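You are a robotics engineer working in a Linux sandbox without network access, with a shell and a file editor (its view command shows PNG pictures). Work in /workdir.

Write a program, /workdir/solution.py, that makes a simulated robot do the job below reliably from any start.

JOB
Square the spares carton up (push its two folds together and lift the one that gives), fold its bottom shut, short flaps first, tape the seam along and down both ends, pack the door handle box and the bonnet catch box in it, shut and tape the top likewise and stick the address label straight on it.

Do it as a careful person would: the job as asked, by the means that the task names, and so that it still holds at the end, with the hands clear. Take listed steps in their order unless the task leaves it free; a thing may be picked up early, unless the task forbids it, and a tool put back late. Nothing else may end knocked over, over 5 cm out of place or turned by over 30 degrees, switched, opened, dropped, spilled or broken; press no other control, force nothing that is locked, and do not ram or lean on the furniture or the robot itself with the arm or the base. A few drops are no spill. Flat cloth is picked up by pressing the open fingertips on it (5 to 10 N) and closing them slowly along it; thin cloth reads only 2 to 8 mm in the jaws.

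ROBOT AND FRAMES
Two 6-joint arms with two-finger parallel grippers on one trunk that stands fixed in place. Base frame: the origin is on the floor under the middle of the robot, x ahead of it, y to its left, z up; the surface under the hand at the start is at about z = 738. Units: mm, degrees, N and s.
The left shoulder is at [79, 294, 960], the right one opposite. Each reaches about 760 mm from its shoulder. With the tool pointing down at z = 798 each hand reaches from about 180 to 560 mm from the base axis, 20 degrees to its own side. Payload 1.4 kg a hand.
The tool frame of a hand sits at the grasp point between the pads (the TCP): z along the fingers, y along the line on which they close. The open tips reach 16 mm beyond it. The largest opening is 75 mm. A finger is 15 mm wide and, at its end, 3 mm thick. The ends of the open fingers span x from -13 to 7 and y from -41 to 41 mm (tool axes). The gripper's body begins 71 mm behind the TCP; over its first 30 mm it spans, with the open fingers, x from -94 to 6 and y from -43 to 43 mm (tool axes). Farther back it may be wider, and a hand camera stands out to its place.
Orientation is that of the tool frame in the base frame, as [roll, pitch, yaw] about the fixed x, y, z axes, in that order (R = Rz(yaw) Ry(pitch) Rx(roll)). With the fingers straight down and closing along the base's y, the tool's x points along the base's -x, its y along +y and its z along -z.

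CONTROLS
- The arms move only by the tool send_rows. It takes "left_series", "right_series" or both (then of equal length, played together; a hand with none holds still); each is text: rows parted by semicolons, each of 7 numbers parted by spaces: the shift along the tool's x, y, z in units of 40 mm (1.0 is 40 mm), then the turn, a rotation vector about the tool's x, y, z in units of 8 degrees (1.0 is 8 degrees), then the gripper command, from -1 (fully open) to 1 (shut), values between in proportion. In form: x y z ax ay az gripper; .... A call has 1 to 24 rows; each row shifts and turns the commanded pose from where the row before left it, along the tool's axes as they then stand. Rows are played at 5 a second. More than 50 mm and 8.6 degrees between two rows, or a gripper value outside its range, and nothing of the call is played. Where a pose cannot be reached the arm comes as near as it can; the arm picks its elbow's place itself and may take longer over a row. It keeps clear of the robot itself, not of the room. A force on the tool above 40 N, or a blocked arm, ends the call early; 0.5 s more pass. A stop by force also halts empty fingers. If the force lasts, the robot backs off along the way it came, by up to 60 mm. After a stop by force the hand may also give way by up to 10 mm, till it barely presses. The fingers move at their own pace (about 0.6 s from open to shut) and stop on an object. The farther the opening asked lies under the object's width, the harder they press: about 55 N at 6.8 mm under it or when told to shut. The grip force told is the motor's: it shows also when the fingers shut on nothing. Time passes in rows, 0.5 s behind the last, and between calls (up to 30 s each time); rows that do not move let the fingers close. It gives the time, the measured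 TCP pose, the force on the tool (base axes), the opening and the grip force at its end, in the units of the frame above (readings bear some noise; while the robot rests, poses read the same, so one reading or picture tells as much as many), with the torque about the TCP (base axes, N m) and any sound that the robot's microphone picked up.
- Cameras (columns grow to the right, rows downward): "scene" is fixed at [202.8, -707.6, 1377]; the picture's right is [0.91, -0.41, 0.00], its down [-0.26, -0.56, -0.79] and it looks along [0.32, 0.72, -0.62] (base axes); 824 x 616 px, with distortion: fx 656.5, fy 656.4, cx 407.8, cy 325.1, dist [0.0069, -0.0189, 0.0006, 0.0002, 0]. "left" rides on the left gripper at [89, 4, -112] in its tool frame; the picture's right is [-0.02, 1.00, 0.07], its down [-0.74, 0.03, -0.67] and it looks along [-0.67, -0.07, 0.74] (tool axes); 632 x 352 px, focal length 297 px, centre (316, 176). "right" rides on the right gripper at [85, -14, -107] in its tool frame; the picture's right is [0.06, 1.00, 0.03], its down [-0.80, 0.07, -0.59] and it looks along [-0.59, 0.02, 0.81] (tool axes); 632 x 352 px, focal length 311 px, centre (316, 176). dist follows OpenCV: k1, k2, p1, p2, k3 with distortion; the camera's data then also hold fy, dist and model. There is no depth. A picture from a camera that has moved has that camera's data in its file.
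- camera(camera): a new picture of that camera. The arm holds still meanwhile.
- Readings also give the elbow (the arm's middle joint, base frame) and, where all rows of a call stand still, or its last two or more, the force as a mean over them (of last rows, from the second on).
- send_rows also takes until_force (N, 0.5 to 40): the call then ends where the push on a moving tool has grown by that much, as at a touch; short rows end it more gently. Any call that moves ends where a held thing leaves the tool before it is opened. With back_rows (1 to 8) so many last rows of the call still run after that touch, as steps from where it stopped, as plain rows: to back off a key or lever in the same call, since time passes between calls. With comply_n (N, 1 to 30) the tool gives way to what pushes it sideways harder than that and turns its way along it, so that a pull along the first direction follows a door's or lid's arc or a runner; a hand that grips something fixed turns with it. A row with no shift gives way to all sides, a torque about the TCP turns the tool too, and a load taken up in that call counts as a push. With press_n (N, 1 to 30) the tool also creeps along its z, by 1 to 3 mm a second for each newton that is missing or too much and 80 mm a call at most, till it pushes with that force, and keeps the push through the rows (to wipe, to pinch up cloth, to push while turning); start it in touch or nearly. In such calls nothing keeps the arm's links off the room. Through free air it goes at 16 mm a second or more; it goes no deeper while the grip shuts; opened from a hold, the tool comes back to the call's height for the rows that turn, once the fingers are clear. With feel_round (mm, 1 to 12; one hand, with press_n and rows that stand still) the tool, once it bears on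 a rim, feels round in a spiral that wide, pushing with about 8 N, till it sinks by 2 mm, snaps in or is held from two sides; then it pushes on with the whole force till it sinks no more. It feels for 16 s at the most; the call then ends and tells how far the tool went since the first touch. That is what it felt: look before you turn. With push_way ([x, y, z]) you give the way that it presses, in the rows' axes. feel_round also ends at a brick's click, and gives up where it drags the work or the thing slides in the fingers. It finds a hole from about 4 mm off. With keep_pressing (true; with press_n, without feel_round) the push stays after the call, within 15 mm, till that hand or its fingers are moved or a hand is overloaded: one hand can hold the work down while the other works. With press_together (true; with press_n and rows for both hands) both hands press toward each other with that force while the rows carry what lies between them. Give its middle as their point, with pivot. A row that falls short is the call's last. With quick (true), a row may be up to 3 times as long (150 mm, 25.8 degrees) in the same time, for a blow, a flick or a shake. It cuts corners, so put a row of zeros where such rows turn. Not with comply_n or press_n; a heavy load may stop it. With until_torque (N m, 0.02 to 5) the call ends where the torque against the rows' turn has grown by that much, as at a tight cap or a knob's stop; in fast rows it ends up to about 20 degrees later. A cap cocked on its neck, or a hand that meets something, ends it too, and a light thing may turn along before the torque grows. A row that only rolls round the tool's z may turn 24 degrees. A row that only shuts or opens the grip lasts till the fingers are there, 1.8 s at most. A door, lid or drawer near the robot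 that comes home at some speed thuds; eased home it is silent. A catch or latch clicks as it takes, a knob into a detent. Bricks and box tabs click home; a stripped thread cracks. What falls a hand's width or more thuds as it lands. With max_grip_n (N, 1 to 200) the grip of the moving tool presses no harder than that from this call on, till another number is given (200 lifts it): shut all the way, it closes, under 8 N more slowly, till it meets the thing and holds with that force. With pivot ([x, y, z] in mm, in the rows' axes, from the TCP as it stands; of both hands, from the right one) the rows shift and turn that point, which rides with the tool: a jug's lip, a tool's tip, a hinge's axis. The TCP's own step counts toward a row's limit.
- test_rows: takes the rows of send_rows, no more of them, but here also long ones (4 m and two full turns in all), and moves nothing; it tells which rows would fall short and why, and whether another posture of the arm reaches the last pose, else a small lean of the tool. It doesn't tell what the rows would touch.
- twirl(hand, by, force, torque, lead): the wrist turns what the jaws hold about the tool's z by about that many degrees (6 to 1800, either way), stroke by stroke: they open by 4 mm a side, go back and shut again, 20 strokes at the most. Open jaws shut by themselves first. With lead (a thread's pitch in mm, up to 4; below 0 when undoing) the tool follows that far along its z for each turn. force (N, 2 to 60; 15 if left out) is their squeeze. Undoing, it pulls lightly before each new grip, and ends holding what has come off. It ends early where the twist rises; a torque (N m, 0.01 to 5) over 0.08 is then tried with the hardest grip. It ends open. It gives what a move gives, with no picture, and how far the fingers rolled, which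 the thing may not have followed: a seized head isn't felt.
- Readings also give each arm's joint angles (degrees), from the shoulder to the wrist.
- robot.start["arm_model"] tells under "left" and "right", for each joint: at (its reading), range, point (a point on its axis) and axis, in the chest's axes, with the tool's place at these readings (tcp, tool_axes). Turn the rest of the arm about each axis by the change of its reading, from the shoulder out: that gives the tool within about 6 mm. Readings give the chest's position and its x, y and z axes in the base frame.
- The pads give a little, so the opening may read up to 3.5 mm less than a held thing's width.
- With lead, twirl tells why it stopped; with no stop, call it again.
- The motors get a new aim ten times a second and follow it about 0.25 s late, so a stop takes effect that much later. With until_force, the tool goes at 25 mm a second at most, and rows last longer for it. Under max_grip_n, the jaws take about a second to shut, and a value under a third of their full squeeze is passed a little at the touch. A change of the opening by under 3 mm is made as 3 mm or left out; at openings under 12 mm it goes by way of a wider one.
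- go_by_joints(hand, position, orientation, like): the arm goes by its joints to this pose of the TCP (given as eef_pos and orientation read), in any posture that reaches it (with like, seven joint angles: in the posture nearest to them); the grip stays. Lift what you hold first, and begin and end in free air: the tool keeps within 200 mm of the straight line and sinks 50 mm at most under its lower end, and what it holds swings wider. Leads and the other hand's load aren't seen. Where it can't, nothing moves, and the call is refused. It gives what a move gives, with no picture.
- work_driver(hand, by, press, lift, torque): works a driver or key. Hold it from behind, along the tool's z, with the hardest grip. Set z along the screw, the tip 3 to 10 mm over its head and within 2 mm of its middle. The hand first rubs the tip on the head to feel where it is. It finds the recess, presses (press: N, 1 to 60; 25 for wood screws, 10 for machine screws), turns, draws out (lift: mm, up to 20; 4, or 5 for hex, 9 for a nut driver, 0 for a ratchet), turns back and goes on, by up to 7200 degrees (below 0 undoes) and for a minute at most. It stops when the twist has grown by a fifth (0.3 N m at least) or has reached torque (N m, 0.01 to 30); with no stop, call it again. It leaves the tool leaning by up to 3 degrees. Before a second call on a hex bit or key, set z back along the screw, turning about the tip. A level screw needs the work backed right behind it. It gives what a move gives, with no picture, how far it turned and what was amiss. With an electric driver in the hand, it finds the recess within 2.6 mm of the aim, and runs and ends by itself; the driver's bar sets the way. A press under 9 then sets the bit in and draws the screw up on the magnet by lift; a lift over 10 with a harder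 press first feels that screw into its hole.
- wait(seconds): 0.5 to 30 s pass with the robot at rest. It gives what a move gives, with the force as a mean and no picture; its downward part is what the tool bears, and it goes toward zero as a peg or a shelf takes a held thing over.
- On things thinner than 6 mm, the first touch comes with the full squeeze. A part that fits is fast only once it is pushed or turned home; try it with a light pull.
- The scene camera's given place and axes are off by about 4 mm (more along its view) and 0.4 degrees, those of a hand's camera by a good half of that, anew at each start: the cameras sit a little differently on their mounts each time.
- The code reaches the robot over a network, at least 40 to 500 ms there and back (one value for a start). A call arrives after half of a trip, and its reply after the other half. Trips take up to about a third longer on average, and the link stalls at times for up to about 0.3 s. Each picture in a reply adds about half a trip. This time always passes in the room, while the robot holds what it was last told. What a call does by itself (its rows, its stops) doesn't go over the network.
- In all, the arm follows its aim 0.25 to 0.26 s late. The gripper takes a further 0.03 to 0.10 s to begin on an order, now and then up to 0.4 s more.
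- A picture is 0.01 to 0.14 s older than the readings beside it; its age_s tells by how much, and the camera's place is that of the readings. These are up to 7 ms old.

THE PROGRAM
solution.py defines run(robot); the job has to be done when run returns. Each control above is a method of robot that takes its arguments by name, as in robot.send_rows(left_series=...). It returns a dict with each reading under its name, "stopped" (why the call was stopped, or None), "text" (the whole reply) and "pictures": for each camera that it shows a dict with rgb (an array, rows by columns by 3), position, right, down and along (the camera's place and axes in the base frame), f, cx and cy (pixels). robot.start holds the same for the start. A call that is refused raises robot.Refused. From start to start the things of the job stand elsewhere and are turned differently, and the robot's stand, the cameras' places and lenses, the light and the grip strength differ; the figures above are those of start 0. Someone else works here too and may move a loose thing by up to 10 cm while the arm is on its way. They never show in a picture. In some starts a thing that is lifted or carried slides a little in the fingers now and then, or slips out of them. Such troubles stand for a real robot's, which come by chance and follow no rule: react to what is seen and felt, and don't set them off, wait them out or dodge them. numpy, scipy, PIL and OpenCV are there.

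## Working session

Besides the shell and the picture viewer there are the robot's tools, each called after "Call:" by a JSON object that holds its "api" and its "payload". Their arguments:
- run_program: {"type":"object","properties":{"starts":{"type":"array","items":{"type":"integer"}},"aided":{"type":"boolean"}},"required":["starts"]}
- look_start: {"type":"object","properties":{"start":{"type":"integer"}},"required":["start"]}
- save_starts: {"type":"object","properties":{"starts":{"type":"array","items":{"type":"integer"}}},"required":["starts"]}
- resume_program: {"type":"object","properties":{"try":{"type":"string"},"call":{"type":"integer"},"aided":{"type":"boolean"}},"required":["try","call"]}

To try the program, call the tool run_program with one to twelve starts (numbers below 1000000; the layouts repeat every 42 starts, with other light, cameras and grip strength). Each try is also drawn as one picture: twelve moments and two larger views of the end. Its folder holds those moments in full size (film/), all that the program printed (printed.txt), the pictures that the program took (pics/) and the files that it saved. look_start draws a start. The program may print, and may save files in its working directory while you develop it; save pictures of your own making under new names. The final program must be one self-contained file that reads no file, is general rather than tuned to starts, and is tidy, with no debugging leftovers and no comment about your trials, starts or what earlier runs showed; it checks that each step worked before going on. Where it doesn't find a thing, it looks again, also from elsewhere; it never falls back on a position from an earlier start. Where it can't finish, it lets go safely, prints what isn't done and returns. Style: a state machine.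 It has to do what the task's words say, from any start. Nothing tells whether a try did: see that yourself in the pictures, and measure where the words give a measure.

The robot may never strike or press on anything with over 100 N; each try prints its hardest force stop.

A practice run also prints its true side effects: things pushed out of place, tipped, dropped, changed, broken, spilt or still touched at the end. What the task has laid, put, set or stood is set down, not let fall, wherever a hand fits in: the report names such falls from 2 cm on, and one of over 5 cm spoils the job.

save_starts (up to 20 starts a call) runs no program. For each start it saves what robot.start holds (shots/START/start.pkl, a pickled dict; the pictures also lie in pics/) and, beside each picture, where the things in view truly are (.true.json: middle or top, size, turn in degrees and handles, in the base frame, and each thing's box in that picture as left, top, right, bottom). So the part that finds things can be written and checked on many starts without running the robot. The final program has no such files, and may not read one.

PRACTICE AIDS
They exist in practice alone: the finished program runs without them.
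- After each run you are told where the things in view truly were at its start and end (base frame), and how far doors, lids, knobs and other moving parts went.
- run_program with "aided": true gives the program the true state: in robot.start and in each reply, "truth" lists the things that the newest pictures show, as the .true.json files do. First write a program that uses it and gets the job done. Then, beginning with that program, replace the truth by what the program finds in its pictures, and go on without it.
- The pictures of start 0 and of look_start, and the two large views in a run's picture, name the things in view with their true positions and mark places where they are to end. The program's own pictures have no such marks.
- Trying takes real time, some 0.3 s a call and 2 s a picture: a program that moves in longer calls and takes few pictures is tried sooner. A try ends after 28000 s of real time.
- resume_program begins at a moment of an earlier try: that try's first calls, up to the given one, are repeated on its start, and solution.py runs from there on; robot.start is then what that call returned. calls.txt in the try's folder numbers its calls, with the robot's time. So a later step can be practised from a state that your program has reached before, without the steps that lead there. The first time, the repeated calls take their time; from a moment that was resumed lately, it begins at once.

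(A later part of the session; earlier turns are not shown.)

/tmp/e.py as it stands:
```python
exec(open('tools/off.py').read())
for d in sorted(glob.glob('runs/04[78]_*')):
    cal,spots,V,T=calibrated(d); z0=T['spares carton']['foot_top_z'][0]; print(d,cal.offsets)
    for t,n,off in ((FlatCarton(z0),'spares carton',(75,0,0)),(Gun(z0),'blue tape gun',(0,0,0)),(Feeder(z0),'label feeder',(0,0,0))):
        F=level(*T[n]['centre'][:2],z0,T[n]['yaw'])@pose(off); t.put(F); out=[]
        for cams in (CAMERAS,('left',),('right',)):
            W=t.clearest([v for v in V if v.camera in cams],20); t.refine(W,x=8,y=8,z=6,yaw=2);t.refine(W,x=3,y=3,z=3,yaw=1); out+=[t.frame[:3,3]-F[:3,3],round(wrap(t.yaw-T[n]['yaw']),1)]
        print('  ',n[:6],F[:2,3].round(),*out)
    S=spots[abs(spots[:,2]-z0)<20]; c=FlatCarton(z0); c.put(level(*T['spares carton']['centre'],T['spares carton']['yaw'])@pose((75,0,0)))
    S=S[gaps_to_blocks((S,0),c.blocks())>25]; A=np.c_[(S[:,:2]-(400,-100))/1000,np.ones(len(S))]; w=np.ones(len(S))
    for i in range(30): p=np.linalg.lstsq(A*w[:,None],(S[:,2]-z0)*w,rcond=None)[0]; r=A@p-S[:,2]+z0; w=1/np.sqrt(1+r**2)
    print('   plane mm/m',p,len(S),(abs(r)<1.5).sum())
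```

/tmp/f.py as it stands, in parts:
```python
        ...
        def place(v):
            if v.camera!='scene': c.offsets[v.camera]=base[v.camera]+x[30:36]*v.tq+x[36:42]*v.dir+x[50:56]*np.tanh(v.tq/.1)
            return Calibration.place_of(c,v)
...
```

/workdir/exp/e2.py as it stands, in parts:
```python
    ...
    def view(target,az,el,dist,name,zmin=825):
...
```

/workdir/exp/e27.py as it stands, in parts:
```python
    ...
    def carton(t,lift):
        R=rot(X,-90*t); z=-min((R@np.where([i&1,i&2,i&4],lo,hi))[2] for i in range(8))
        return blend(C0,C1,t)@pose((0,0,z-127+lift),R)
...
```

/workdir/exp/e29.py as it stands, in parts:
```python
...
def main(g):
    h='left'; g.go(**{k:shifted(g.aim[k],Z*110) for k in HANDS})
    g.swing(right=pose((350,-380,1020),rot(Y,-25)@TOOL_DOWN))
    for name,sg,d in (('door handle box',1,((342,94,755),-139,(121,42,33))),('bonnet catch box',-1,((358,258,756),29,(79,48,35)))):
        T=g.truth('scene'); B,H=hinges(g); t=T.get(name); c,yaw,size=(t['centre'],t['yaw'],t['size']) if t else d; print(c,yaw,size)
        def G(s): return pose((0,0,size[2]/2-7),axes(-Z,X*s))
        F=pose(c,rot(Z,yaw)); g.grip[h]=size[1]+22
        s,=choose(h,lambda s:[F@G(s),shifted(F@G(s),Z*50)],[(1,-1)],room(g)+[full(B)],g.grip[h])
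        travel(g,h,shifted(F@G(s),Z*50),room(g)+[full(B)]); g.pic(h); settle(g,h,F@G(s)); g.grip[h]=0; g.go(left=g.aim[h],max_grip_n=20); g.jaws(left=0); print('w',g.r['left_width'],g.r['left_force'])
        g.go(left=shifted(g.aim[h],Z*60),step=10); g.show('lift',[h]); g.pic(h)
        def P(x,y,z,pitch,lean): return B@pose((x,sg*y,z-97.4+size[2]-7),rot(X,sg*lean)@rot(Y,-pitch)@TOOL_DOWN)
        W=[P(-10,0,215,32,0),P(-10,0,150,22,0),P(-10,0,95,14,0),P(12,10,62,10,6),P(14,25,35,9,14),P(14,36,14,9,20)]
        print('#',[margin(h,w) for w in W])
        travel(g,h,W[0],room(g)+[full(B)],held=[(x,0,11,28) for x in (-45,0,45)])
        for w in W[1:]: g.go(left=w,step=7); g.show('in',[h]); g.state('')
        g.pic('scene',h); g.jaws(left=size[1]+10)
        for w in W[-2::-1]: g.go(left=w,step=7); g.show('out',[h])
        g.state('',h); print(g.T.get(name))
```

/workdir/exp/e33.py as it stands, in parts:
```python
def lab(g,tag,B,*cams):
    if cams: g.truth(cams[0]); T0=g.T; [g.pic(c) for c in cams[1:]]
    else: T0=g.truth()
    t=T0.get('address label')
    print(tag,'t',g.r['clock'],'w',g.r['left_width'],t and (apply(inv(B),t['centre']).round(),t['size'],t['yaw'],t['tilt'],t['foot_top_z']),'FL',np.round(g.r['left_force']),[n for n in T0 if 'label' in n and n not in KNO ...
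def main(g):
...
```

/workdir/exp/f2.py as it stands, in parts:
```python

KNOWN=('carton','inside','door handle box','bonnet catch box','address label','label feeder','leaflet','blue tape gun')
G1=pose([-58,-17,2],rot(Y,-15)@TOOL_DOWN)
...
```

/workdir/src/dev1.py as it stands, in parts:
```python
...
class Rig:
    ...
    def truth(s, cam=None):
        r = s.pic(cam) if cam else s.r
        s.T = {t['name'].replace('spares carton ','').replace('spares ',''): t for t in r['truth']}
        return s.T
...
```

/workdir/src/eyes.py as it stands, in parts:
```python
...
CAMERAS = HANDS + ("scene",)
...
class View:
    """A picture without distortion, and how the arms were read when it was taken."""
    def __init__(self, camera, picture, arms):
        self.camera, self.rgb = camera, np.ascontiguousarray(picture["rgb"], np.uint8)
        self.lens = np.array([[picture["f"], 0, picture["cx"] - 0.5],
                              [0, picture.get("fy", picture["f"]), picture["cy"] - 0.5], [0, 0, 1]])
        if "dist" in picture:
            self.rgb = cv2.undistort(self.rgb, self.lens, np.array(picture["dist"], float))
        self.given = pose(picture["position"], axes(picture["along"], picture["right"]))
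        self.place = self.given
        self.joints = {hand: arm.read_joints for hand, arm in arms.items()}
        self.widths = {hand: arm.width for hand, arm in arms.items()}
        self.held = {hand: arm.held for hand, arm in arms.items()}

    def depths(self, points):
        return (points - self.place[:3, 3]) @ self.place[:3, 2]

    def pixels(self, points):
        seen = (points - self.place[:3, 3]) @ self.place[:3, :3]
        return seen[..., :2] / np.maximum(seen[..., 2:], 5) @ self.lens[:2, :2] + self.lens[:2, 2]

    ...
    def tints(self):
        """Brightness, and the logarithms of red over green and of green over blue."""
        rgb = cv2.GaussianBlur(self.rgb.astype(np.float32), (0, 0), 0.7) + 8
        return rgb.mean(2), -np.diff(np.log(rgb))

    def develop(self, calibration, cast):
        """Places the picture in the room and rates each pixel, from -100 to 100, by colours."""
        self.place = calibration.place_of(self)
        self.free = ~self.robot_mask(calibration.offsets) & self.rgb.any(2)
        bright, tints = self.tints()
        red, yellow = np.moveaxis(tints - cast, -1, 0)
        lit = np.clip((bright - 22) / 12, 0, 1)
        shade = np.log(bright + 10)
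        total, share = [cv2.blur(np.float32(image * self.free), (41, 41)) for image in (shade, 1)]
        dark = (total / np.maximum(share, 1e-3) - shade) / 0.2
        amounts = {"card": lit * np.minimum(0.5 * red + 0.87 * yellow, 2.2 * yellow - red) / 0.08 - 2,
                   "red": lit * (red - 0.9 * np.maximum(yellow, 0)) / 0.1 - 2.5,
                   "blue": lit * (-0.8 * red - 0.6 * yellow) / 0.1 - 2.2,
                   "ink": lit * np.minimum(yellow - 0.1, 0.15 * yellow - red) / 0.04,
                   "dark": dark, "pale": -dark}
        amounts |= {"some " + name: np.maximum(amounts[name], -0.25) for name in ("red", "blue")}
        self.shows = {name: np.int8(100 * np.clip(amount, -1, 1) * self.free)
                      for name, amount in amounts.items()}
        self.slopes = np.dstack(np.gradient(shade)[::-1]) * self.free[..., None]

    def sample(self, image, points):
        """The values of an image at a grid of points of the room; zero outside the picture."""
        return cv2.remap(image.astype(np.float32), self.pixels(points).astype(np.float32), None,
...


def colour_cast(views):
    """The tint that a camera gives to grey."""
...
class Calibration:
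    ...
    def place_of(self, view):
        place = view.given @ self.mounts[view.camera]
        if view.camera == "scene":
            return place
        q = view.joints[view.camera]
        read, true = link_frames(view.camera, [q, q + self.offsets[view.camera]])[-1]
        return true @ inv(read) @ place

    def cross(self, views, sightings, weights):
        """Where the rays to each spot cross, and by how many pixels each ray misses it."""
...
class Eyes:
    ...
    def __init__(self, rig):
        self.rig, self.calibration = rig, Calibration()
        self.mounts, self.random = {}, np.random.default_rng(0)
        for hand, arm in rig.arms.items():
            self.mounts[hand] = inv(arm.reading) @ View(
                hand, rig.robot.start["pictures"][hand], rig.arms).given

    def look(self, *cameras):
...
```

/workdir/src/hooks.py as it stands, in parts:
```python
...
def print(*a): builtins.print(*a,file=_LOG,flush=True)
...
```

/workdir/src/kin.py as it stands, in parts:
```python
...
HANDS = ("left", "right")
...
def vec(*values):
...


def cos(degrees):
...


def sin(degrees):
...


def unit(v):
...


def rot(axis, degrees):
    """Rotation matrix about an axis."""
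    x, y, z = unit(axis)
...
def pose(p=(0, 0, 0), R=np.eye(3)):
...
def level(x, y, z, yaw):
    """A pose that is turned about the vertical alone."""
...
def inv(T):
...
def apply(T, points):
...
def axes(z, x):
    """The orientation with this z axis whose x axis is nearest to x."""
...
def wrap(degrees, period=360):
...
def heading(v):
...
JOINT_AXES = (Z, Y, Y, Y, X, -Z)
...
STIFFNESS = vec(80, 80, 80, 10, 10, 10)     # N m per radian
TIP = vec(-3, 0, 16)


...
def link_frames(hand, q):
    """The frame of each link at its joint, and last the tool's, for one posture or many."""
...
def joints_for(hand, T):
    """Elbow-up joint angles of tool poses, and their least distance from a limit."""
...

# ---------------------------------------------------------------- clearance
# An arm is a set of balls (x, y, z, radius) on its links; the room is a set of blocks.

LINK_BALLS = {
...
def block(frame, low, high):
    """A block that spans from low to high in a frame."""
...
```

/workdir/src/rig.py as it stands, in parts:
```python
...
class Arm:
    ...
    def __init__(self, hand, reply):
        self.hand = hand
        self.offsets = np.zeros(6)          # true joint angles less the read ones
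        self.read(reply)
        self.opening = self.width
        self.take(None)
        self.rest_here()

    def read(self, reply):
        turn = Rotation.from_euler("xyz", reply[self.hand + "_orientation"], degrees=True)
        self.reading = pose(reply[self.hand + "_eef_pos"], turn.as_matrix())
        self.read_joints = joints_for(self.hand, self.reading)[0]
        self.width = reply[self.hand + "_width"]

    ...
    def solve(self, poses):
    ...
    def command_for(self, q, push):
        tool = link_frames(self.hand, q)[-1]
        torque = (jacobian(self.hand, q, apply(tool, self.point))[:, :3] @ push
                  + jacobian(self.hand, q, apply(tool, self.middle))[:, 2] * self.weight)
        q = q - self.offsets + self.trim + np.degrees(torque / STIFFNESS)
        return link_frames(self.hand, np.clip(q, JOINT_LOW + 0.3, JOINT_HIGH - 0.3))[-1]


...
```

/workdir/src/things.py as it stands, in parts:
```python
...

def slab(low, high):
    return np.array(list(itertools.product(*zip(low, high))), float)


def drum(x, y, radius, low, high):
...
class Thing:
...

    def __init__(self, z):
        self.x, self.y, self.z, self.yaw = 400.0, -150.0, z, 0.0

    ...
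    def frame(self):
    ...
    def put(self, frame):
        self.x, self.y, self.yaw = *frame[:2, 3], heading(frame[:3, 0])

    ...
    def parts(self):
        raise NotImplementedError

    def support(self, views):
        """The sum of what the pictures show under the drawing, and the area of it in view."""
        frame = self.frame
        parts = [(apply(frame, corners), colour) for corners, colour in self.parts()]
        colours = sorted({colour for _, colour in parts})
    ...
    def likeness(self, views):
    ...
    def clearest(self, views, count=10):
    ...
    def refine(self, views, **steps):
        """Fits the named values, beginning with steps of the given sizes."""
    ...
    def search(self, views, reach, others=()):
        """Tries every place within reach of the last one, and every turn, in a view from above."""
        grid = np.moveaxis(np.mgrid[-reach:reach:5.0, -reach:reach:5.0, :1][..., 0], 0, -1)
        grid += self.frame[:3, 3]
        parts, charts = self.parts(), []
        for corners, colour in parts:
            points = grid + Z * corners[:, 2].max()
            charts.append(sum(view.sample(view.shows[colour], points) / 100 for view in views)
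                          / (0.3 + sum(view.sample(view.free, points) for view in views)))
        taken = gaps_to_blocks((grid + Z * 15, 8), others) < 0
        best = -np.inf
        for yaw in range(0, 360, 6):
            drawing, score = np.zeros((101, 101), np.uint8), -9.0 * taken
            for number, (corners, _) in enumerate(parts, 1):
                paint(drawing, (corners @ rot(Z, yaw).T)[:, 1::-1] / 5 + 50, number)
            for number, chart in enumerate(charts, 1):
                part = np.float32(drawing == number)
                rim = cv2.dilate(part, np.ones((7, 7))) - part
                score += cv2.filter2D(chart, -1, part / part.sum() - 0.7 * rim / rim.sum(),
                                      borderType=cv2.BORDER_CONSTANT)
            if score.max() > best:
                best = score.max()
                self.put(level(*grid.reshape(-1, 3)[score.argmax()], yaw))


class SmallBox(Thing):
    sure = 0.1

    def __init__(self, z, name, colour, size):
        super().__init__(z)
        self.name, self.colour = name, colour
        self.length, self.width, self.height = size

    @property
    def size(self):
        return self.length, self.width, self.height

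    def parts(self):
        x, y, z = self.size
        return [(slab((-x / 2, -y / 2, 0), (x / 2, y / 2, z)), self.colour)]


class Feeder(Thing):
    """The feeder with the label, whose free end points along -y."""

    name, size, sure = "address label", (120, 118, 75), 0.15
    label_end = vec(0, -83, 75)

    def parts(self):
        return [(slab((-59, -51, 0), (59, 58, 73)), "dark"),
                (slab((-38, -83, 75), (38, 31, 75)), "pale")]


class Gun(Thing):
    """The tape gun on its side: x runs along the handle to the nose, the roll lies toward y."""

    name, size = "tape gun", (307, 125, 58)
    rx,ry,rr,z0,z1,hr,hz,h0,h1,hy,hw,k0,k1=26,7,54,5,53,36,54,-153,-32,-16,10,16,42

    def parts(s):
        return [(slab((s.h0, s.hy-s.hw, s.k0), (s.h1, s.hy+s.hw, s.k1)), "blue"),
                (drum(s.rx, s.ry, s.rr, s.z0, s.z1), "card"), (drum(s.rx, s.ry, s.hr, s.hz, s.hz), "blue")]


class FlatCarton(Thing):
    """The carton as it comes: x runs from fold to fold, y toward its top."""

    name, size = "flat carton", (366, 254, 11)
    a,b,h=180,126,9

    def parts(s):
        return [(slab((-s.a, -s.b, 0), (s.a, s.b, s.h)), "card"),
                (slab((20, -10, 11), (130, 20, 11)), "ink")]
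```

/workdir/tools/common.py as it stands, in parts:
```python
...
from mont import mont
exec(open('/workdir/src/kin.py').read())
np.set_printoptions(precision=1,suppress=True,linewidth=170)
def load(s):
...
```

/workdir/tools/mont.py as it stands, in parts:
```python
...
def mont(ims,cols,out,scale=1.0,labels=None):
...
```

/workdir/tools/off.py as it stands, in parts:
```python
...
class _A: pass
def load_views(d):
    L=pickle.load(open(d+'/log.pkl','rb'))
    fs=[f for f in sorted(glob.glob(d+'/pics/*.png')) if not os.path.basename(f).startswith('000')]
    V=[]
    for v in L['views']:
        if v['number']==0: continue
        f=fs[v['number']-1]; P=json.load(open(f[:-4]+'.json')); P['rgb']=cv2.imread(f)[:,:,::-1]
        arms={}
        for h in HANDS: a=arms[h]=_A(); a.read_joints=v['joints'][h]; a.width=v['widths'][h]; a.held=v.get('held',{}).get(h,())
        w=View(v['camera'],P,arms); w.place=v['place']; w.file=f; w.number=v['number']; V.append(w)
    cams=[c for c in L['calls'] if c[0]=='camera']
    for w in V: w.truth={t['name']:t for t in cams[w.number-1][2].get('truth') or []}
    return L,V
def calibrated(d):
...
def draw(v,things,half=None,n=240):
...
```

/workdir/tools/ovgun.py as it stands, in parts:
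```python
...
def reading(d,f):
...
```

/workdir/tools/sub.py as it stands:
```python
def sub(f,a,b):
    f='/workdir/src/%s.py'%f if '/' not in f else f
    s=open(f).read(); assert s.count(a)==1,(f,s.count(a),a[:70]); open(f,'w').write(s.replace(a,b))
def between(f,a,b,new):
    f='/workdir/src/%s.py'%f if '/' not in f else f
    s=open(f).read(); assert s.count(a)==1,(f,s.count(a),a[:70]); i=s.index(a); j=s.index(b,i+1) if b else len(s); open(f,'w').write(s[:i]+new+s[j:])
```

```bash
cd /workdir && python3 - <<'P'
exec(open('/workdir/tools/sub.py').read())
sub('src/kin.py','''TIP = vec(-3, 0, 16)
''','''FLEX = vec(0, .07, .05, .3, .3, 0)          # degrees per N m that the readings do not show
PLAY = vec(.08, 0, 0, .25, .2, 0)           # degrees, likewise
LINK_WEIGHTS = vec(0, 13, 9, 4.5, 3.5, 6)
LINK_MIDDLES = ((0, 0, 0), (0, 0, 130), (120, 0, 55), (40, 0, -50), (0, 0, -20), (0, 0, -70))
TIP = vec(-3, 0, 16)
''')
sub('src/kin.py','''

# ---------------------------------------------------------------- clearance''','''

def droop(hand, q):
    """How far the arm's own weight bends each joint beyond its reading."""
    frames = link_frames(hand, q)
    middles = np.array([apply(F, middle) for F, middle in zip(frames, LINK_MIDDLES)])
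    torque = np.array([LINK_WEIGHTS[i:] @ (middles[i:] - F[:3, 3]) @ np.cross(F[:3, :3] @ axis, Z)
                       for i, (F, axis) in enumerate(zip(frames, JOINT_AXES))]) / 1000
    return FLEX * torque + PLAY * np.tanh(torque / 0.1)


# ---------------------------------------------------------------- clearance''')
sub('src/rig.py','''        self.read_joints = joints_for(self.hand, self.reading)[0]
''','''        q = joints_for(self.hand, self.reading)[0]
        q += droop(self.hand, q)
        q[0] = np.clip(self.read_joints[0], q[0] - PLAY[0], q[0] + PLAY[0])
        self.read_joints = q
''')
sub('src/rig.py','''        self.read(reply)
        self.opening''','''        self.read_joints = np.zeros(6)
        self.read(reply)
        self.opening''')
sub('src/rig.py',"q = q - self.offsets + self.trim + np.degrees(torque / STIFFNESS)","q = q - self.offsets - droop(self.hand, q) + self.trim + np.degrees(torque / STIFFNESS)")
sub('src/eyes.py','''        self.place = self.given
''','''        self.place = self.given
        if camera in arms:
            self.given = inv(arms[camera].reading) @ self.given
''')
sub('src/eyes.py','''        q = view.joints[view.camera]
        read, true = link_frames(view.camera, [q, q + self.offsets[view.camera]])[-1]
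        return true @ inv(read) @ place
''','''        hand = view.camera
        return link_frames(hand, view.joints[hand] + self.offsets[hand])[-1] @ place
''')
sub('src/eyes.py','''        self.mounts, self.random = {}, np.random.default_rng(0)
        for hand, arm in rig.arms.items():
            self.mounts[hand] = inv(arm.reading) @ View(
                hand, rig.robot.start["pictures"][hand], rig.arms).given
''','''        self.mounts = {hand: View(hand, rig.robot.start["pictures"][hand], rig.arms).given
                       for hand in HANDS}
        self.random = np.random.default_rng(0)
''')
sub('tools/off.py','''        for h in HANDS: a=arms[h]=_A(); a.read_joints=v['joints'][h]; a.width=v['widths'][h]; a.held=v.get('held',{}).get(h,())
''','''        for h in HANDS:
            a=arms[h]=_A(); a.read_joints=q=v['joints'][h]; a.width=v['widths'][h]; a.held=v.get('held',{}).get(h,()); a.reading=link_frames(h,q)[-1]
            if 'held' not in v:
                q=q+droop(h,q); q[0]=np.clip(V[-1].joints[h][0] if V else 0,q[0]-.08,q[0]+.08); a.read_joints=q
''')
sub('tools/off.py',"w.place=v['place'];","w.place=v['place']; w.given=v['given'] if 'held' in v else w.given;")
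P
rm runs/04[78]*/cal.pkl; python3 /tmp/e.py
```

```text
runs/047_start24 {'left': array([-0.8, -0.8,  0.7, -2.5,  0.9, -3.7]), 'right': array([-0.6,  0.3, -0.7,  0.2,  0.5, -0.8])}
   spares [ 374. -140.] [-0.4 -3.5 -1.6] -0.5 [-2.7 -7.2 -3.9] 0.3 [-1.  -1.9 -6.5] -0.2
   blue t [ 428. -488.] [ 2.9  4.4 -2.1] 1.8 [ 2.8  4.2 -2.2] 1.8 [ 3.5  5.  -2.9] 1.1
   label  [544. 145.] [ 1.4 -4.3 -4.2] -0.7 [ 2.  -4.4 -4.8] -0.8 [ 1.  -4.2 -4.1] -1.2
   plane mm/m [-12.7  -0.4   0.3] 51 14
runs/048_start10 {'left': array([-1.2, -0.3,  0.4, -0.8,  0.1, -0.6]), 'right': array([-0.7,  0.4, -0.1,  2.2,  0.1, -2.6])}
   spares [ 334. -140.] [-13.4  -2.3  -5. ] -1.5 [-12.2  -7.5  -4.6] -2.1 [-12.8  -2.   -4.5] -1.3
   blue t [ 124. -514.] [-7.4 -4.1 -1.4] 1.3 [-7.9 -4.5 -1.2] 1.8 [-5.8 -4.   0.3] 2.3
   label  [674. -25.] [ -9.6 -10.2  -8.7] -0.7 [ -9.8 -10.9  -8.6] -1.2 [-10.   -9.9  -8.7] -1.2
   plane mm/m [-46.3  -5.9  12. ] 61 12
runs/048_start22 {'left': array([ 2.4,  0.5, -0.3,  4.5, -2.3,  0.1]), 'right': array([ 0.8,  0.4, -0.2,  0.4,  1.7,  2.8])}
   spares [ 404. -142.] [ -7.9  10.9 -10. ] 1.3 [-8.4  4.9 -8.8] 1.6 [ -6.2  13.4 -13.6] 2.1
   blue t [ 208. -503.] [ 4.7 16.8 -3.9] 2.2 [ 6.6 18.3 -2.5] 2.4 [ 3.5 16.6 -2.7] 2.4
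   label  [728. -78.] [-11.6  18.   -9.6] 1.6 [-11.4  18.5  -9.8] 2.6 [-11.9  18.   -9.5] 1.6
   plane mm/m [-33.3  -5.8  11. ] 100 17
runs/048_start33 {'left': array([-0.4, -0.5,  0. , -1.8, -2.2, -2.5]), 'right': array([-0.8, -0.4,  0.3,  0.5, -0.6, -2.3])}
   spares [ 408. -414.] [ -4.   -9.9 -11.1] -0.2 [ -5.6 -18.7  -7. ] -1.0 [ -9.2 -12.5  -2.1] -0.7
   blue t [ 507. -679.] [-4.2 -5.9  0.6] 2.0 [ -3.6 -10.9  -1.1] 2.7 [-2.  -8.7 -3.6] 1.3
   label  [615. -34.] [ -3.4 -12.6  -4.5] -1.3 [ -3.8 -12.9  -3.9] -1.0 [ -3.3 -12.6  -4.6] -1.3
   plane mm/m [-44.2  -8.1  10.8] 50 11
```

```bash
cd /workdir && python3 - <<'P'
exec(open('/workdir/tools/sub.py').read())
f='src/things.py'
sub(f,"    a,b,h=180,126,9\n","")
sub(f,'''[(slab((-s.a, -s.b, 0), (s.a, s.b, s.h)), "card"),
                (slab((20, -10, 11), (130, 20, 11)), "ink")]''','''[(slab((-180, -123, 8), (-30, 123, 10)), "card"),
                (slab((-30, -127, 10), (179, 127, 12)), "card"),
                (slab((25, -6, 12), (125, 20, 12)), "ink")]''')
P
cat > /tmp/g.py <<'P'
exec(open('tools/off.py').read())
for d in sorted(glob.glob('runs/04[78]_*')):
    cal,spots,V,T=calibrated(d); z0=T['spares carton']['foot_top_z'][0]
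    t,n,off=FlatCarton(z0),'spares carton',(75,0,0)
    F=level(*T[n]['centre'][:2],z0,T[n]['yaw'])@pose(off); t.put(F); out=[]
    for cams in (('left',),('right',),CAMERAS):
        W=t.clearest([v for v in V if v.camera in cams],20); t.refine(W,x=8,y=8,z=6,yaw=2);t.refine(W,x=3,y=3,z=3,yaw=1); out+=[t.frame[:3,3]-F[:3,3],round(wrap(t.yaw-T[n]['yaw']),1)]
    print('  ',n[:6],F[:2,3].round(),*out)
mont([draw(v,[t],220,380) for v in W[:16:2]],4,'v/a.png',1,[v.camera+str(v.number) for v in W[:16:2]])
P
python3 /tmp/g.py
```

```text
   spares [ 374. -140.] [-2.5 -4.4 -5.5] 0.7 [-2.8 -2.6 -7.6] -0.5 [-2.4 -3.6 -5.4] 0.2
   spares [ 334. -140.] [-12.4  -4.7  -7.5] -1.4 [-13.1  -2.9  -5.5] -1.8 [-13.   -3.1  -5.9] -1.7
   spares [ 404. -142.] [-10.2   6.8 -10.6] 2.0 [ -8.3  12.3 -12.2] 1.7 [ -8.6  11.6 -10.7] 1.7
   spares [ 408. -414.] [ -8.5 -13.3  -7.1] -0.7 [-9.5 -9.5 -5. ] 0.3 [-9.8 -9.6 -5. ] 0.2
```

View /workdir/v/a.png

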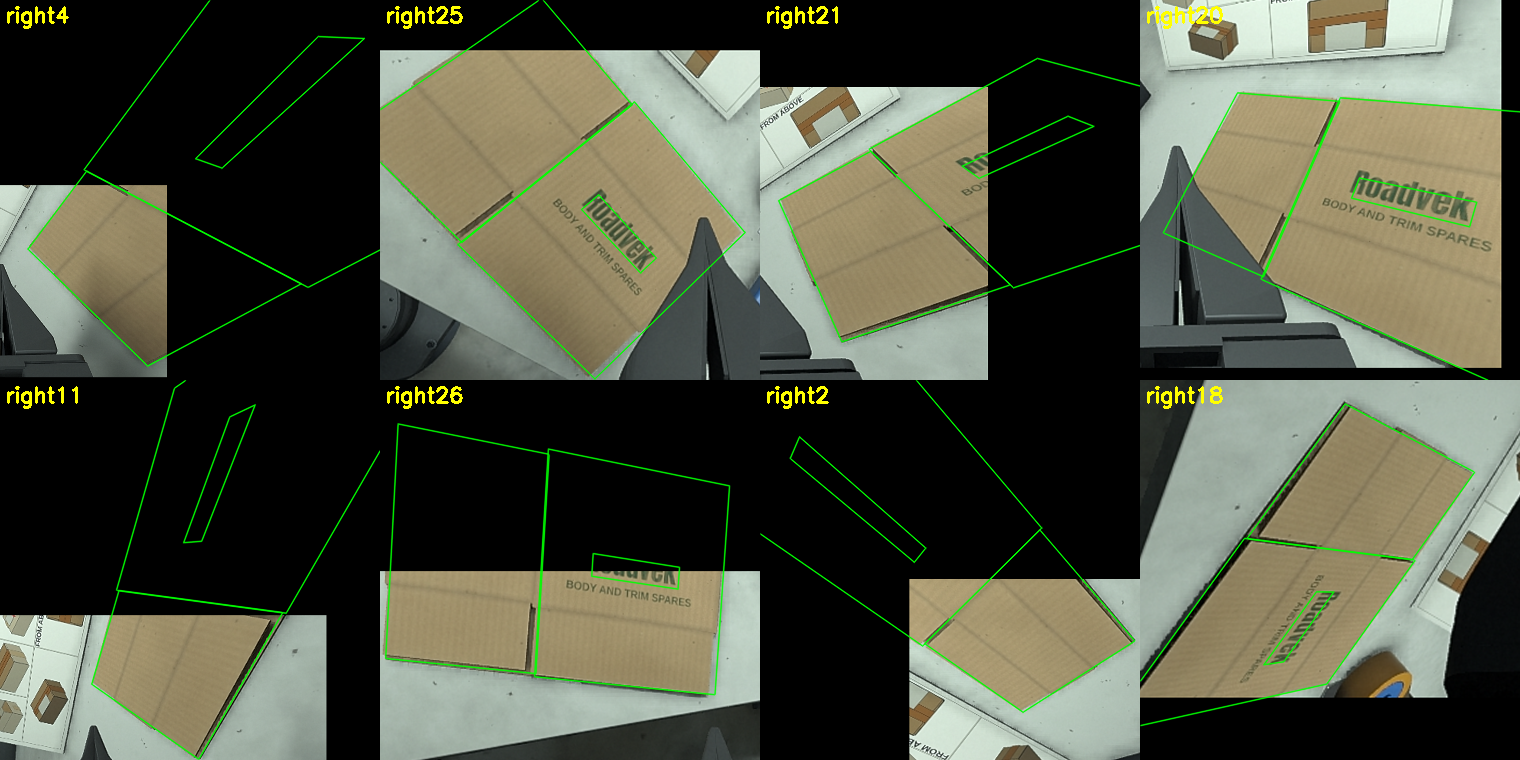

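```bash
cd /workdir && cat > /tmp/g.py <<'P'
exec(open('tools/off.py').read())
import warnings; warnings.simplefilter('ignore')
def face(V,F,a,b,k):
    G=apply(F,np.stack(np.broadcast_arrays(np.arange(*a,1/k)[None],np.arange(b[1],b[0],-1/k)[:,None],0),-1))
    V=[v for v in V if unit(v.place[:3,3]-F[:3,3])@F[:3,2]>.4]
    if not V: return np.zeros(G.shape,np.uint8)
    w=np.array([v.sample(v.free,G)>.99 for v in V]); I=np.array([v.sample(v.rgb,G) for v in V]); I[~w]=np.nan
    return np.nan_to_num(np.nanmedian(I,0))[:,:,::-1].astype(np.uint8).copy()
ims=[];im2=[]
for d in sorted(glob.glob('runs/04[78]_*')):
    cal,spots,V,T=calibrated(d); z0=T['spares carton']['foot_top_z'][0]
    f=Feeder(z0); f.put(level(*T['label feeder']['centre'],T['label feeder']['yaw'])); F0=f.frame; W=f.clearest(V,20)
    for i in range(2): f.refine(W,x=8,y=8,z=6,yaw=2)
    D=pose(f.frame[:3,3]-F0[:3,3])
    F=D@level(*T['leaflet']['centre'][:2],z0,T['leaflet']['yaw']); S=apply(inv(F),spots); S=S[(abs(S[:,0])<210)&(abs(S[:,1])<110)&(S[:,2]>20)&(S[:,2]<270)]
    w=np.ones(len(S))
    for i in range(20): p=np.polyfit(S[:,2],S[:,1],1,w=w); w=1/np.sqrt(1+(np.polyval(p,S[:,2])-S[:,1])**2)
    a=np.degrees(np.arctan(p[0])); print(a,p[1])
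    ims.append(face(V,F@pose((0,p[1],0),rot(X,90-a)),(-240,240),(-10,320),.75))
    for n in ('door handle box','bonnet catch box'):
        t=T[n]; B=D@level(*t['centre'],t['yaw']); im2.append(face(V,B@pose((0,0,t['size'][2]/2)),(-90,90),(-41,41),2))
mont(ims+[np.vstack(im2[i:i+2]) for i in range(0,8,2)],4,'v/a.png',1)
P
python3 /tmp/g.py; python3 - <<'P'
exec(open('tools/common.py').read())
A=[load(s)[1] for s in range(42)]
for n in ('door handle box','bonnet catch box'):
    S=np.array([T[n]['size'] for T in A if n in T]); print(S.mean(0),(S/S[:,:1]).mean(0)*100,(S/S[:,:1]).std(0)*100)
print([ (apply(inv(level(*T['label feeder']['centre'],T['label feeder']['yaw'])),T['address label']['centre']).round().tolist(),T['address label']['yaw']-T['label feeder']['yaw']) for T in A[:8]])
P
```

```text
30.11324171704339 -98.47260708680952
29.99123121371662 -107.46475153521693
30.370935722739908 -92.44860306777616
31.18864833878197 -103.87333229574634
[128.1  44.3  35.4] [100.   34.6  27.6] [0.  0.3 0.2]
[83.7 51.2 37.4] [100.   61.1  44.7] [0.  0.4 0.4]Traceback (most recent call last):
  File "<stdin>", line 5, in <module>
KeyError: 'label feeder'
```

View /workdir/v/a.png

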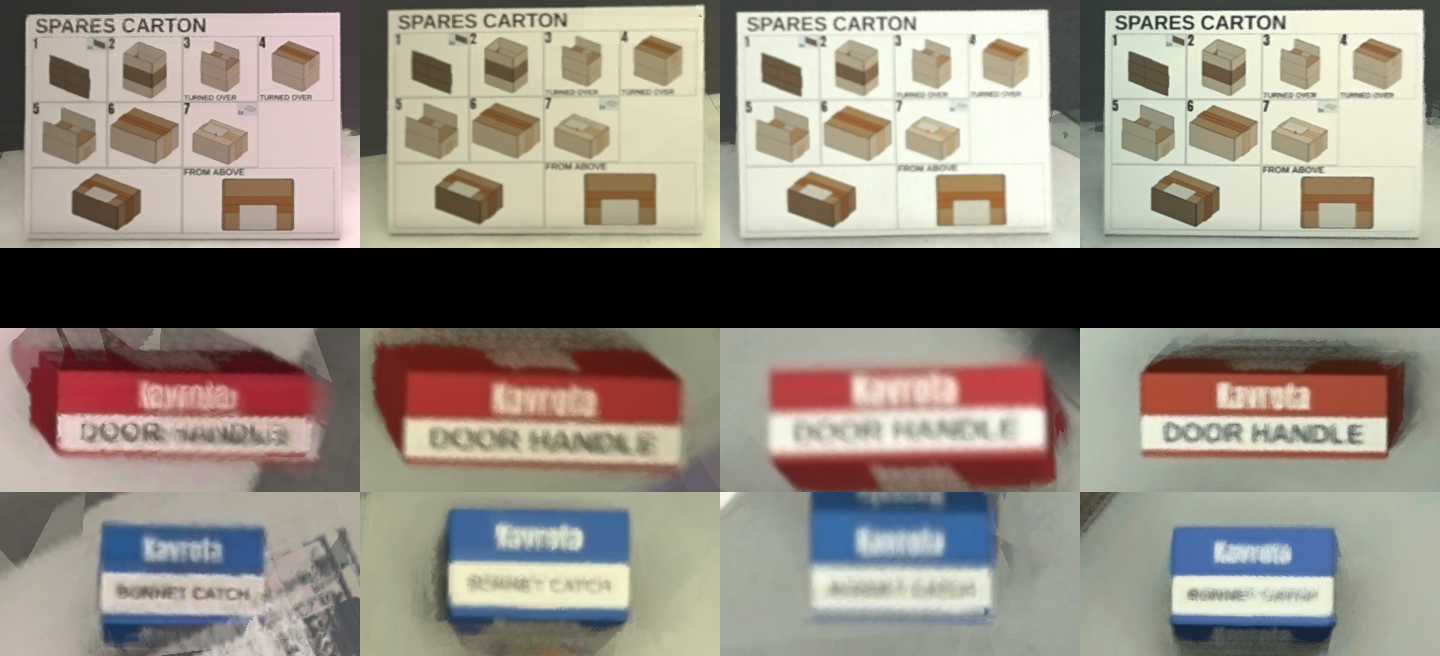

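```bash
cd /workdir && python3 - <<'P'
exec(open('/workdir/tools/sub.py').read())
f='src/things.py'
s=open(f).read()
s=s[:s.index('class SmallBox')]+'''class SmallBox(Thing):
    """A coloured box with a white band along its top."""

    sure = 0.15

    def __init__(self, name, colour, length, proportions):
        super().__init__()
        self.name, self.colour, self.length, self.proportions = name, colour, length, proportions

    @property
    def size(self):
        return self.length * vec(1, *self.proportions)

    def parts(self):
        return [(slab((-.5, -.5, 0), (.5, .5, 1)) * self.size, "some " + self.colour),
                (slab((-.48, -.42, 1), (.48, -.02, 1)) * self.size, "any")]


class Feeder(Thing):
    """The feeder with the label, whose free end points along -y."""

    name, size, sure = "address label", (120, 118, 75), 0.35
    label_end = vec(0, -83, 75)

    def parts(self):
        return [(slab((-59, -51, 0), (59, 58, 73)), "dark"),
                (slab((-38, -83, 75), (38, 31, 75)), "pale")]


class Leaflet(Thing):
    """A leaning board with rows of pictures of the carton."""

    name, size, sure = "leaflet", (420, 193, 265), -0.3
    board = pose((0, -96, 0), rot(X, 60))

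    def parts(self):
        rows = {226: (-152, -52, 48, 150), 139: (-152, -52, 48), 49: (-104, 99)}
        return [(apply(self.board, slab((x - 30, y - 30, 0), (x + 30, y + 30, 0))), "card")
                for y in rows for x in rows[y]]

    def blocks(self):
        return [block(self.frame @ self.board, (-215, 0, -20), (215, 310, 5)),
                block(self.frame, (-215, -80, 0), (215, 100, 40))]


class Gun(Thing):
    """The tape gun on its side: x runs along the handle to the nose, the roll lies toward y."""

    name, size, sure = "tape gun", (307, 125, 58), 0.4

    def parts(self):
        return [(slab((-153, -27, 16), (-32, -7, 42)), "blue"), (drum(26, 7, 54, 5, 53), "card"),
                (drum(26, 7, 36, 54, 54), "blue"), (drum(141, -50, 11, 8, 54), "dark")]


SIDES = ("right", "back", "left", "front")
CARD, FLAP = 3.4, 76.5


class Carton(Thing):
    """A tube of 210 by 150 mm inside, with x along its length. Lying, its top points along y.
    Standing, each side names the angle by which its upper flap is folded in."""

    name = "carton"

    def __init__(self):
        super().__init__()
        self.lying, self.skew, self.lower = True, 2.0, 0
        self.right = self.back = self.left = self.front = 0.0

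    @property
    def tube(self):
        """The frame in the middle of the tube, with z toward the end that is worked on."""
        if self.lying:
            return self.frame @ pose(Z * (CARD + 75 * sin(self.skew)), rot(X, 90))
        return self.frame @ pose(Z * (54.5 if self.lower else 127))

    @property
    def middle(self):
        return self.tube[:3, 3]

    def walls(self):
        """For each side, in the tube's frame: the hinge of its flap (x along it, y outward,
        z up), half its length and half its height."""
        across, out = vec(cos(self.skew), sin(self.skew), 0), vec(sin(self.skew), -cos(self.skew), 0)
        places = [(105 * X, out, 75, 46.7), (75 * across, Y, 105, 50.6)]
        places += [(-middle, -outward, *sizes) for middle, outward, *sizes in places]
        return {side: (level(*middle[:2], height, heading(outward) - 90), length, height)
                for side, (middle, outward, length, height) in zip(SIDES, places)}

    def hinge(self, side):
        return self.tube @ self.walls()[side][0]

    def panels(self, tube):
        """The blocks of the upper flap, the wall and the lower flap of each side."""
        panels = []
        for side, (hinge, length, height) in self.walls().items():
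            hinge, flap = tube @ hinge, ((2.5 - length, 0, 0), (length - 2.5, CARD, FLAP))
            under = pose(-2 * height * Z, rot(Y, 180) @ rot(X, self.lower))
            panels += [block(hinge @ pose(R=rot(X, getattr(self, side))), *flap),
                       block(hinge, (-length, 0, -2 * height), (length, CARD, 0)),
                       block(hinge @ under, *flap)]
        return panels

    def blocks(self):
        return self.panels(self.tube)

    def parts(self):
        return [(apply(frame, CUBE * half), "card")
                for frame, half in self.panels(inv(self.frame) @ self.tube)]

    def sketch(self):
        if self.skew < 20:
            return [(slab((-180, -126, 0), (180, 126, 10)), "card"),
                    (slab((25, -6, 12), (125, 20, 12)), "ink")]
        return [(slab((-108, -78, 0), (108, 78, 100)), "card")]

    def edge_support(self, views, side):
        """How well the pictures show the edges of a flap where other panels do not hide them."""
        panels = self.blocks()
        frame, half = panels.pop(3 * SIDES.index(side))
        ends = [((-1, 1), (1, 1), 16), ((-1, -.4), (-1, 1), 5), ((1, -.4), (1, 1), 5)]
        rim = [np.linspace((a[0], y, a[1]), (b[0], y, b[1]), n) for a, b, n in ends for y in (-1, 1)]
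        points = apply(frame, np.vstack(rim) * half)
        along = np.vstack([np.gradient(line, axis=0) for line in rim]) @ frame[:3, :3].T
        frames, halves = np.array([inv(f) for f, _ in panels]), np.array([[h] for _, h in panels])
        total = 0
        for view in views:
            start = apply(frames, points)
            sight = apply(frames, view.place[None, :3, 3]) - start + 1e-9
            near, far = np.sort([(-halves - start) / sight, (halves - start) / sight], 0)
            hidden = np.any(np.maximum(near.max(-1), 0.01) < far.min(-1), 0)
            x, y = unit(view.pixels(points + along) - view.pixels(points) + 1e-9).T
            across, down = view.sample(view.slopes, points[None])[0].T
            edge = np.clip((np.abs(across * y - down * x) - np.abs(across * x + down * y)) / 0.07, 0, 1)
            total += (edge - 0.25) @ (view.sample(view.free, points[None])[0] * ~hidden)
        return total

    def read_flaps(self, views):
        for side in SIDES:
            angles, merits = np.arange(-18.0, 115, 3), []
            for angle in angles:
                setattr(self, side, angle)
                merits.append(self.support(views)[0] / 60 + self.edge_support(views, side))
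            setattr(self, side, angles[np.argmax(merits)])


class Bench:
    """The bench of 1100 by 800 mm. Its frame lies at the front corner by the side wall, with x
    toward the back wall."""

    def __init__(self, views, z):
        self.plane = vec(0, 0, z)
        grid = np.moveaxis(np.mgrid[-1400:1400:4.0, -1400:1400:4.0, z:z + 0.5][..., 0], 0, -1)
        total, count = 0, 1
        for view in views:
            seen = cv2.erode(view.sample(view.free, grid), np.ones((3, 3)))[..., None] > 0.99
            shade = view.sample(np.log(view.rgb.mean(2) + 18), grid)
            total, count = total + seen * np.dstack(np.gradient(shade)), count + seen
        best = -np.inf
        for yaw in range(-65, 30):
            turn = cv2.getRotationMatrix2D((350, 350), -yaw, 1)
            inward, sideways = np.moveaxis(
                cv2.warpAffine(total / count, turn, (700, 700)) @ rot(Z, yaw)[:2, :2], -1, 0)
            front, back = [np.cumsum(np.clip((sign * inward - 2 * abs(sideways)) / 0.1, 0, 1), 1)
                           for sign in (1, -1)]
            side = np.cumsum(np.clip((abs(sideways) - 2 * abs(inward)) / 0.05, 0, 1), 0)
            front, back, side = [cv2.dilate(edge, np.ones((3, 3))) + edge for edge in (
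                front[:, 275:] - front[:, :-275], back[:, 275:] - back[:, :-275],
                side[200:] - side[:-200])]
            score = front[:-200] + back[200:] + side[:, 275:] + side[:, :-275]
            if score.max() > best:
                best, (i, j) = score.max(), np.unravel_index(score.argmax(), score.shape)
                self.frame = level(*rot(Z, yaw) @ grid[i, j + 275], yaw)

    def level_with(self, things):
        """Lays the top through the feet of some things."""
        feet = np.array([thing.frame[:3, 3] for thing in things])
        spread = feet - feet.mean(0)
        slope = np.linalg.solve(spread[:, :2].T @ spread[:, :2] + 150 ** 2 * np.eye(2),
                                spread[:, :2].T @ spread[:, 2])
        self.plane = np.r_[slope, feet.mean(0) @ np.r_[-slope, 1]]

    def at(self, x, y, yaw=0):
        return level(x, y, self.plane @ (x, y, 1), yaw)

    def beyond(self):
        """Blocks that fill the room around the top."""
        return [block(self.frame, (x - 2000, y - 2000, -500), (x + 2000, y + 2000, 500))
                for x, y in ((-2000, 0), (2800, 0), (0, 2000), (0, -3100))]

    def blocks(self):
        top = pose(Z * self.plane[2], axes(np.r_[-self.plane[:2], 1], X))
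        return [block(top, (-500, -1500, -700), (1500, 1500, 0)),
                block(self.frame, (60, -10, -700), (900, 200, 1500)),
                block(self.frame, (790, -2000, -700), (1000, 200, 1500))]
'''
s=s.replace('''    def __init__(self, z):
        self.x, self.y, self.z, self.yaw = 400.0, -150.0, z, 0.0''','''    def __init__(self):
        self.x, self.y, self.z, self.yaw = 450.0, -200.0, 740.0, 0.0''')
s=s.replace('''def slab(low, high):
    return np.array(list(itertools.product(*zip(low, high))), float)
''','''CUBE = np.array(list(itertools.product((-1, 1), repeat=3)))


def slab(low, high):
    return np.where(CUBE < 0, vec(*low), vec(*high))
''')
s=s.replace('''        raise NotImplementedError
''','''        raise NotImplementedError

    def sketch(self):
        """The parts by which it is told from above."""
        return self.parts()
''').replace("parts, charts = self.parts(), []","parts, charts = self.sketch(), []")
s=s.replace("self.x, self.y, self.yaw = *frame[:2, 3], heading","self.x, self.y, self.z, self.yaw = *frame[:3, 3], heading")
open(f,'w').write(s)
sub('src/eyes.py','"dark": dark, "pale": -dark}','"dark": dark, "pale": -dark, "any": 0}')
P
cat > /tmp/d.py <<'P'
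exec(open('tools/off.py').read())
ims=[]
for d in sorted(glob.glob('runs/04[78]_*')):
    cal,spots,V,T=calibrated(d); t0=time.time(); z0=T['spares carton']['foot_top_z'][0]; print(d)
    def rep(t,n,off=(0,0,0)):
        F=level(*T[n]['centre'][:2],z0,T[n]['yaw'])@pose(off); print('  ',n[:9],F[:2,3].round(),t.frame[:3,3]-F[:3,3],round(wrap(t.yaw-T[n]['yaw']),1),'like %.2f'%t.likeness(t.clearest(V)),np.array(t.size)-T[n]['size'] if 'box' in n else '','t %.1f'%(time.time()-t0))
    c=Carton(); c.search(V,700); W=c.clearest(V,16); c.refine(W,x=8,y=8,z=6,yaw=3); rep(c,'spares carton',(75,0,0))
    bench=Bench(V,c.z); print('  ',bench.frame[:3,3],heading(bench.frame[:3,0])); oth=bench.beyond(); A=[c]
    for t,n in ((Leaflet(),'leaflet'),(Gun(),'blue tape gun'),(Feeder(),'label feeder')):
        t.z=c.z; t.search(V,700,oth); t.refine(t.clearest(V,16),x=8,y=8,z=6,yaw=4); rep(t,n); oth+=t.blocks(); A.append(t)
    bench.level_with([c]+A[2:])
    for b in (SmallBox('door handle box','red',128,(.346,.276)),SmallBox('bonnet catch box','blue',84,(.611,.447))):
        b.z=c.z; b.search(V,700,oth); b.put(bench.at(b.x,b.y,b.yaw)); b.refine(b.clearest(V),x=5,y=5,yaw=4,length=8); rep(b,b.name); A.append(b)
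    for v in (V[2],V[22]):
        im=draw(v,A)
        for a,b in (((0,0,0),(800,0,0)),((0,0,0),(0,-1100,0)),((60,0,0),(60,0,500)),((800,0,0),(800,-1100,0))):
            p=apply(bench.frame,np.linspace(a,b,80))
            for q in v.pixels(p[v.depths(p)>20]): cv2.circle(im,q.astype(int).tolist(),1,(0,0,255))
        ims.append(cv2.resize(im,(560,352)))
mont(ims,4,'v/a.png',.7)
P
python3 /tmp/d.py
```

```text
runs/047_start24
   spares ca [ 374. -140.] [-2.3 -4.6 -4.6] -0.9 like 0.95  t 2.1
   [211.8 373.4 732.4] -3.0000000000000004
   leaflet [785. -96.] [-11.7 -18.7   7.5] 0.7 like 0.07  t 8.7
   blue tape [ 428. -488.] [ 2.4  3.  -3. ] 0.6 like 0.80  t 10.7
   label fee [544. 145.] [ 1.7 -4.5 -4.3] -0.9 like 0.70  t 11.8
   door hand [381. 267.] [ 3.  -2.5 -5.1] -0.6 like 0.45 [-1.6 -0.3 -0.9] t 12.6
   bonnet ca [560. 260.] [-184.4 -855.2   -3.3] -109.9 like 0.31 [27.3 16.8 12.9] t 13.5
runs/048_start10
   spares ca [ 334. -140.] [-12.4  -3.9  -5.4] -1.7 like 0.98  t 2.0
   [557.6 337.4 741.6] -50.0
   leaflet [ 522. -457.] [-323.9  316.6  -16.7] -104.0 like 0.68  t 9.4
   blue tape [ 124. -514.] [-8.   2.  -0.4] -6.7 like 0.78  t 11.2
   label fee [674. -25.] [ -9.9 -10.5  -8.5] -1.4 like 0.67  t 12.1
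   door hand [561. 186.] [-3.1 -7.8 -9.3] -2.1 like 0.37 [-2.6 -0.5 -0.9] t 13.0
   bonnet ca [414.  97.] [-6.6 -6.1 -7.7] -0.8 like 0.44 [-1.  -0.6 -0.2] t 13.9
runs/048_start22
   spares ca [ 404. -142.] [ -8.3  11.9 -10.2] 0.8 like 0.80  t 1.9
   [552.3 375.6 737.8] -38.0
   leaflet [ 595. -483.] [-22.6  26.3  -5.4] 9.1 like 0.24  t 8.9
   blue tape [ 208. -503.] [ 1.9 15.  -3.7] 1.8 like 0.60  t 10.8
   label fee [728. -78.] [-11.3  18.  -10.1] 1.7 like 0.70  t 11.8
   door hand [623.  43.] [-49.3  11.3 -11.6] 1.1 like 0.10 [-7.8 -2.3 -2.3] t 12.6
   bonnet ca [582. 195.] [-11.7  17.8 -13.4] -0.9 like 0.27 [-0.3 -0.2  0.1] t 13.5
runs/048_start33
   spares ca [ 408. -414.] [-8.3 -9.3 -4.6] -0.9 like 0.97  t 2.0
   [289.3 190.2 734.4] -7.0
   leaflet [ 728. -367.] [  6.5 -25.8  -5.6] 2.2 like 0.09  t 9.0
   blue tape [ 507. -679.] [-6.  -6.2  0.5] -1.2 like 0.68  t 10.9
   label fee [615. -34.] [ -3.6 -12.6  -4.2] -1.1 like 0.70  t 11.7
   door hand [466. -35.] [ -1.2 -10.6  -5.7] -0.6 like 0.37 [-0.5 -0.6 -0.2] t 12.6
   bonnet ca [356. -81.] [-0.9 -9.3 -6.2] -0.3 like 0.33 [2.2 1.3 0.8] t 13.5
```

View /workdir/v/a.png

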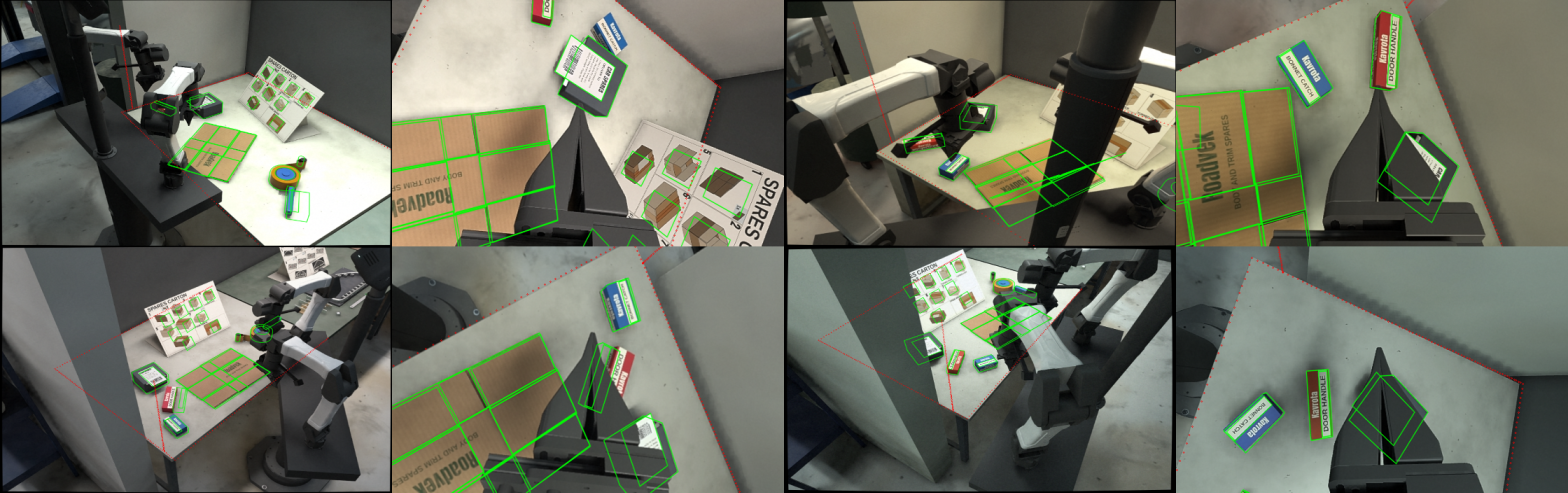

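```bash
cd /workdir && cat > /tmp/e.py <<'P'
exec(open('tools/off.py').read())
np.set_printoptions(precision=2)
for d in sorted(glob.glob('runs/04[78]_*')):
    cal,spots,V,T=calibrated(d); z0=T['spares carton']['foot_top_z'][0]
    for n in T:
        P=[(v.number,tuple(v.truth[n]['centre'])) for v in V if n in v.truth and 'centre' in v.truth[n]]
        if len({p for _,p in P})>1: print(d,n,[b for a,b in zip([(0,0)]+P,P) if a[1]!=b[1]])
    F=level(*T['spares carton']['centre'][:2],z0+5,T['spares carton']['yaw'])@pose((75,0,0))
    for c in CAMERAS:
        W=[v for v in V if v.camera==c]; cast=colour_cast(W); A=[];B=[]
        for v in W:
            t=(v.tints()[1]-cast)@vec(.5,.87)
            for L,G in ((A,np.mgrid[-160:0:10,-100:100:10,:1]),(B,np.mgrid[-160:160:10,-160:-150:5,:1])):
                G=apply(F,G.reshape(3,-1).T)[None]; ok=v.sample(v.free,G)>.99
                if ok.sum()>10: L.append(np.median(v.sample(t,G)[ok]))
        if A and B: print(c,cast,'card',np.percentile(A,(0,25,50,100)),'bench',np.percentile(B,(0,50,100)))
P
python3 /tmp/e.py
```

```text
left [ 0.12 -0.  ] card [0.25 0.25 0.25 0.27] bench [-0.    0.    0.01]
right [0.04 0.06] card [0.28 0.28 0.28 0.3 ] bench [0.01 0.01 0.01]
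scene [-0.03  0.06] card [0.34 0.34 0.34 0.34] bench [0.03 0.03 0.03]
left [0.   0.17] card [0.33 0.33 0.33 0.34] bench [-0.    0.    0.01]
right [0.   0.16] card [0.34 0.34 0.35 0.35] bench [-0.01 -0.    0.  ]
left [-0.03  0.07] card [0.24 0.25 0.25 0.25] bench [-0.    0.    0.01]
right [-0.02  0.07] card [0.25 0.26 0.26 0.26] bench [0.01 0.01 0.02]
scene [0.   0.01] card [0.27 0.27 0.27 0.27] bench [0.04 0.04 0.04]
left [-0.01  0.11] card [0.26 0.26 0.26 0.27] bench [-0.    0.    0.01]
right [-0.09  0.06] card [0.28 0.29 0.29 0.3 ] bench [-0.  0.  0.]
```

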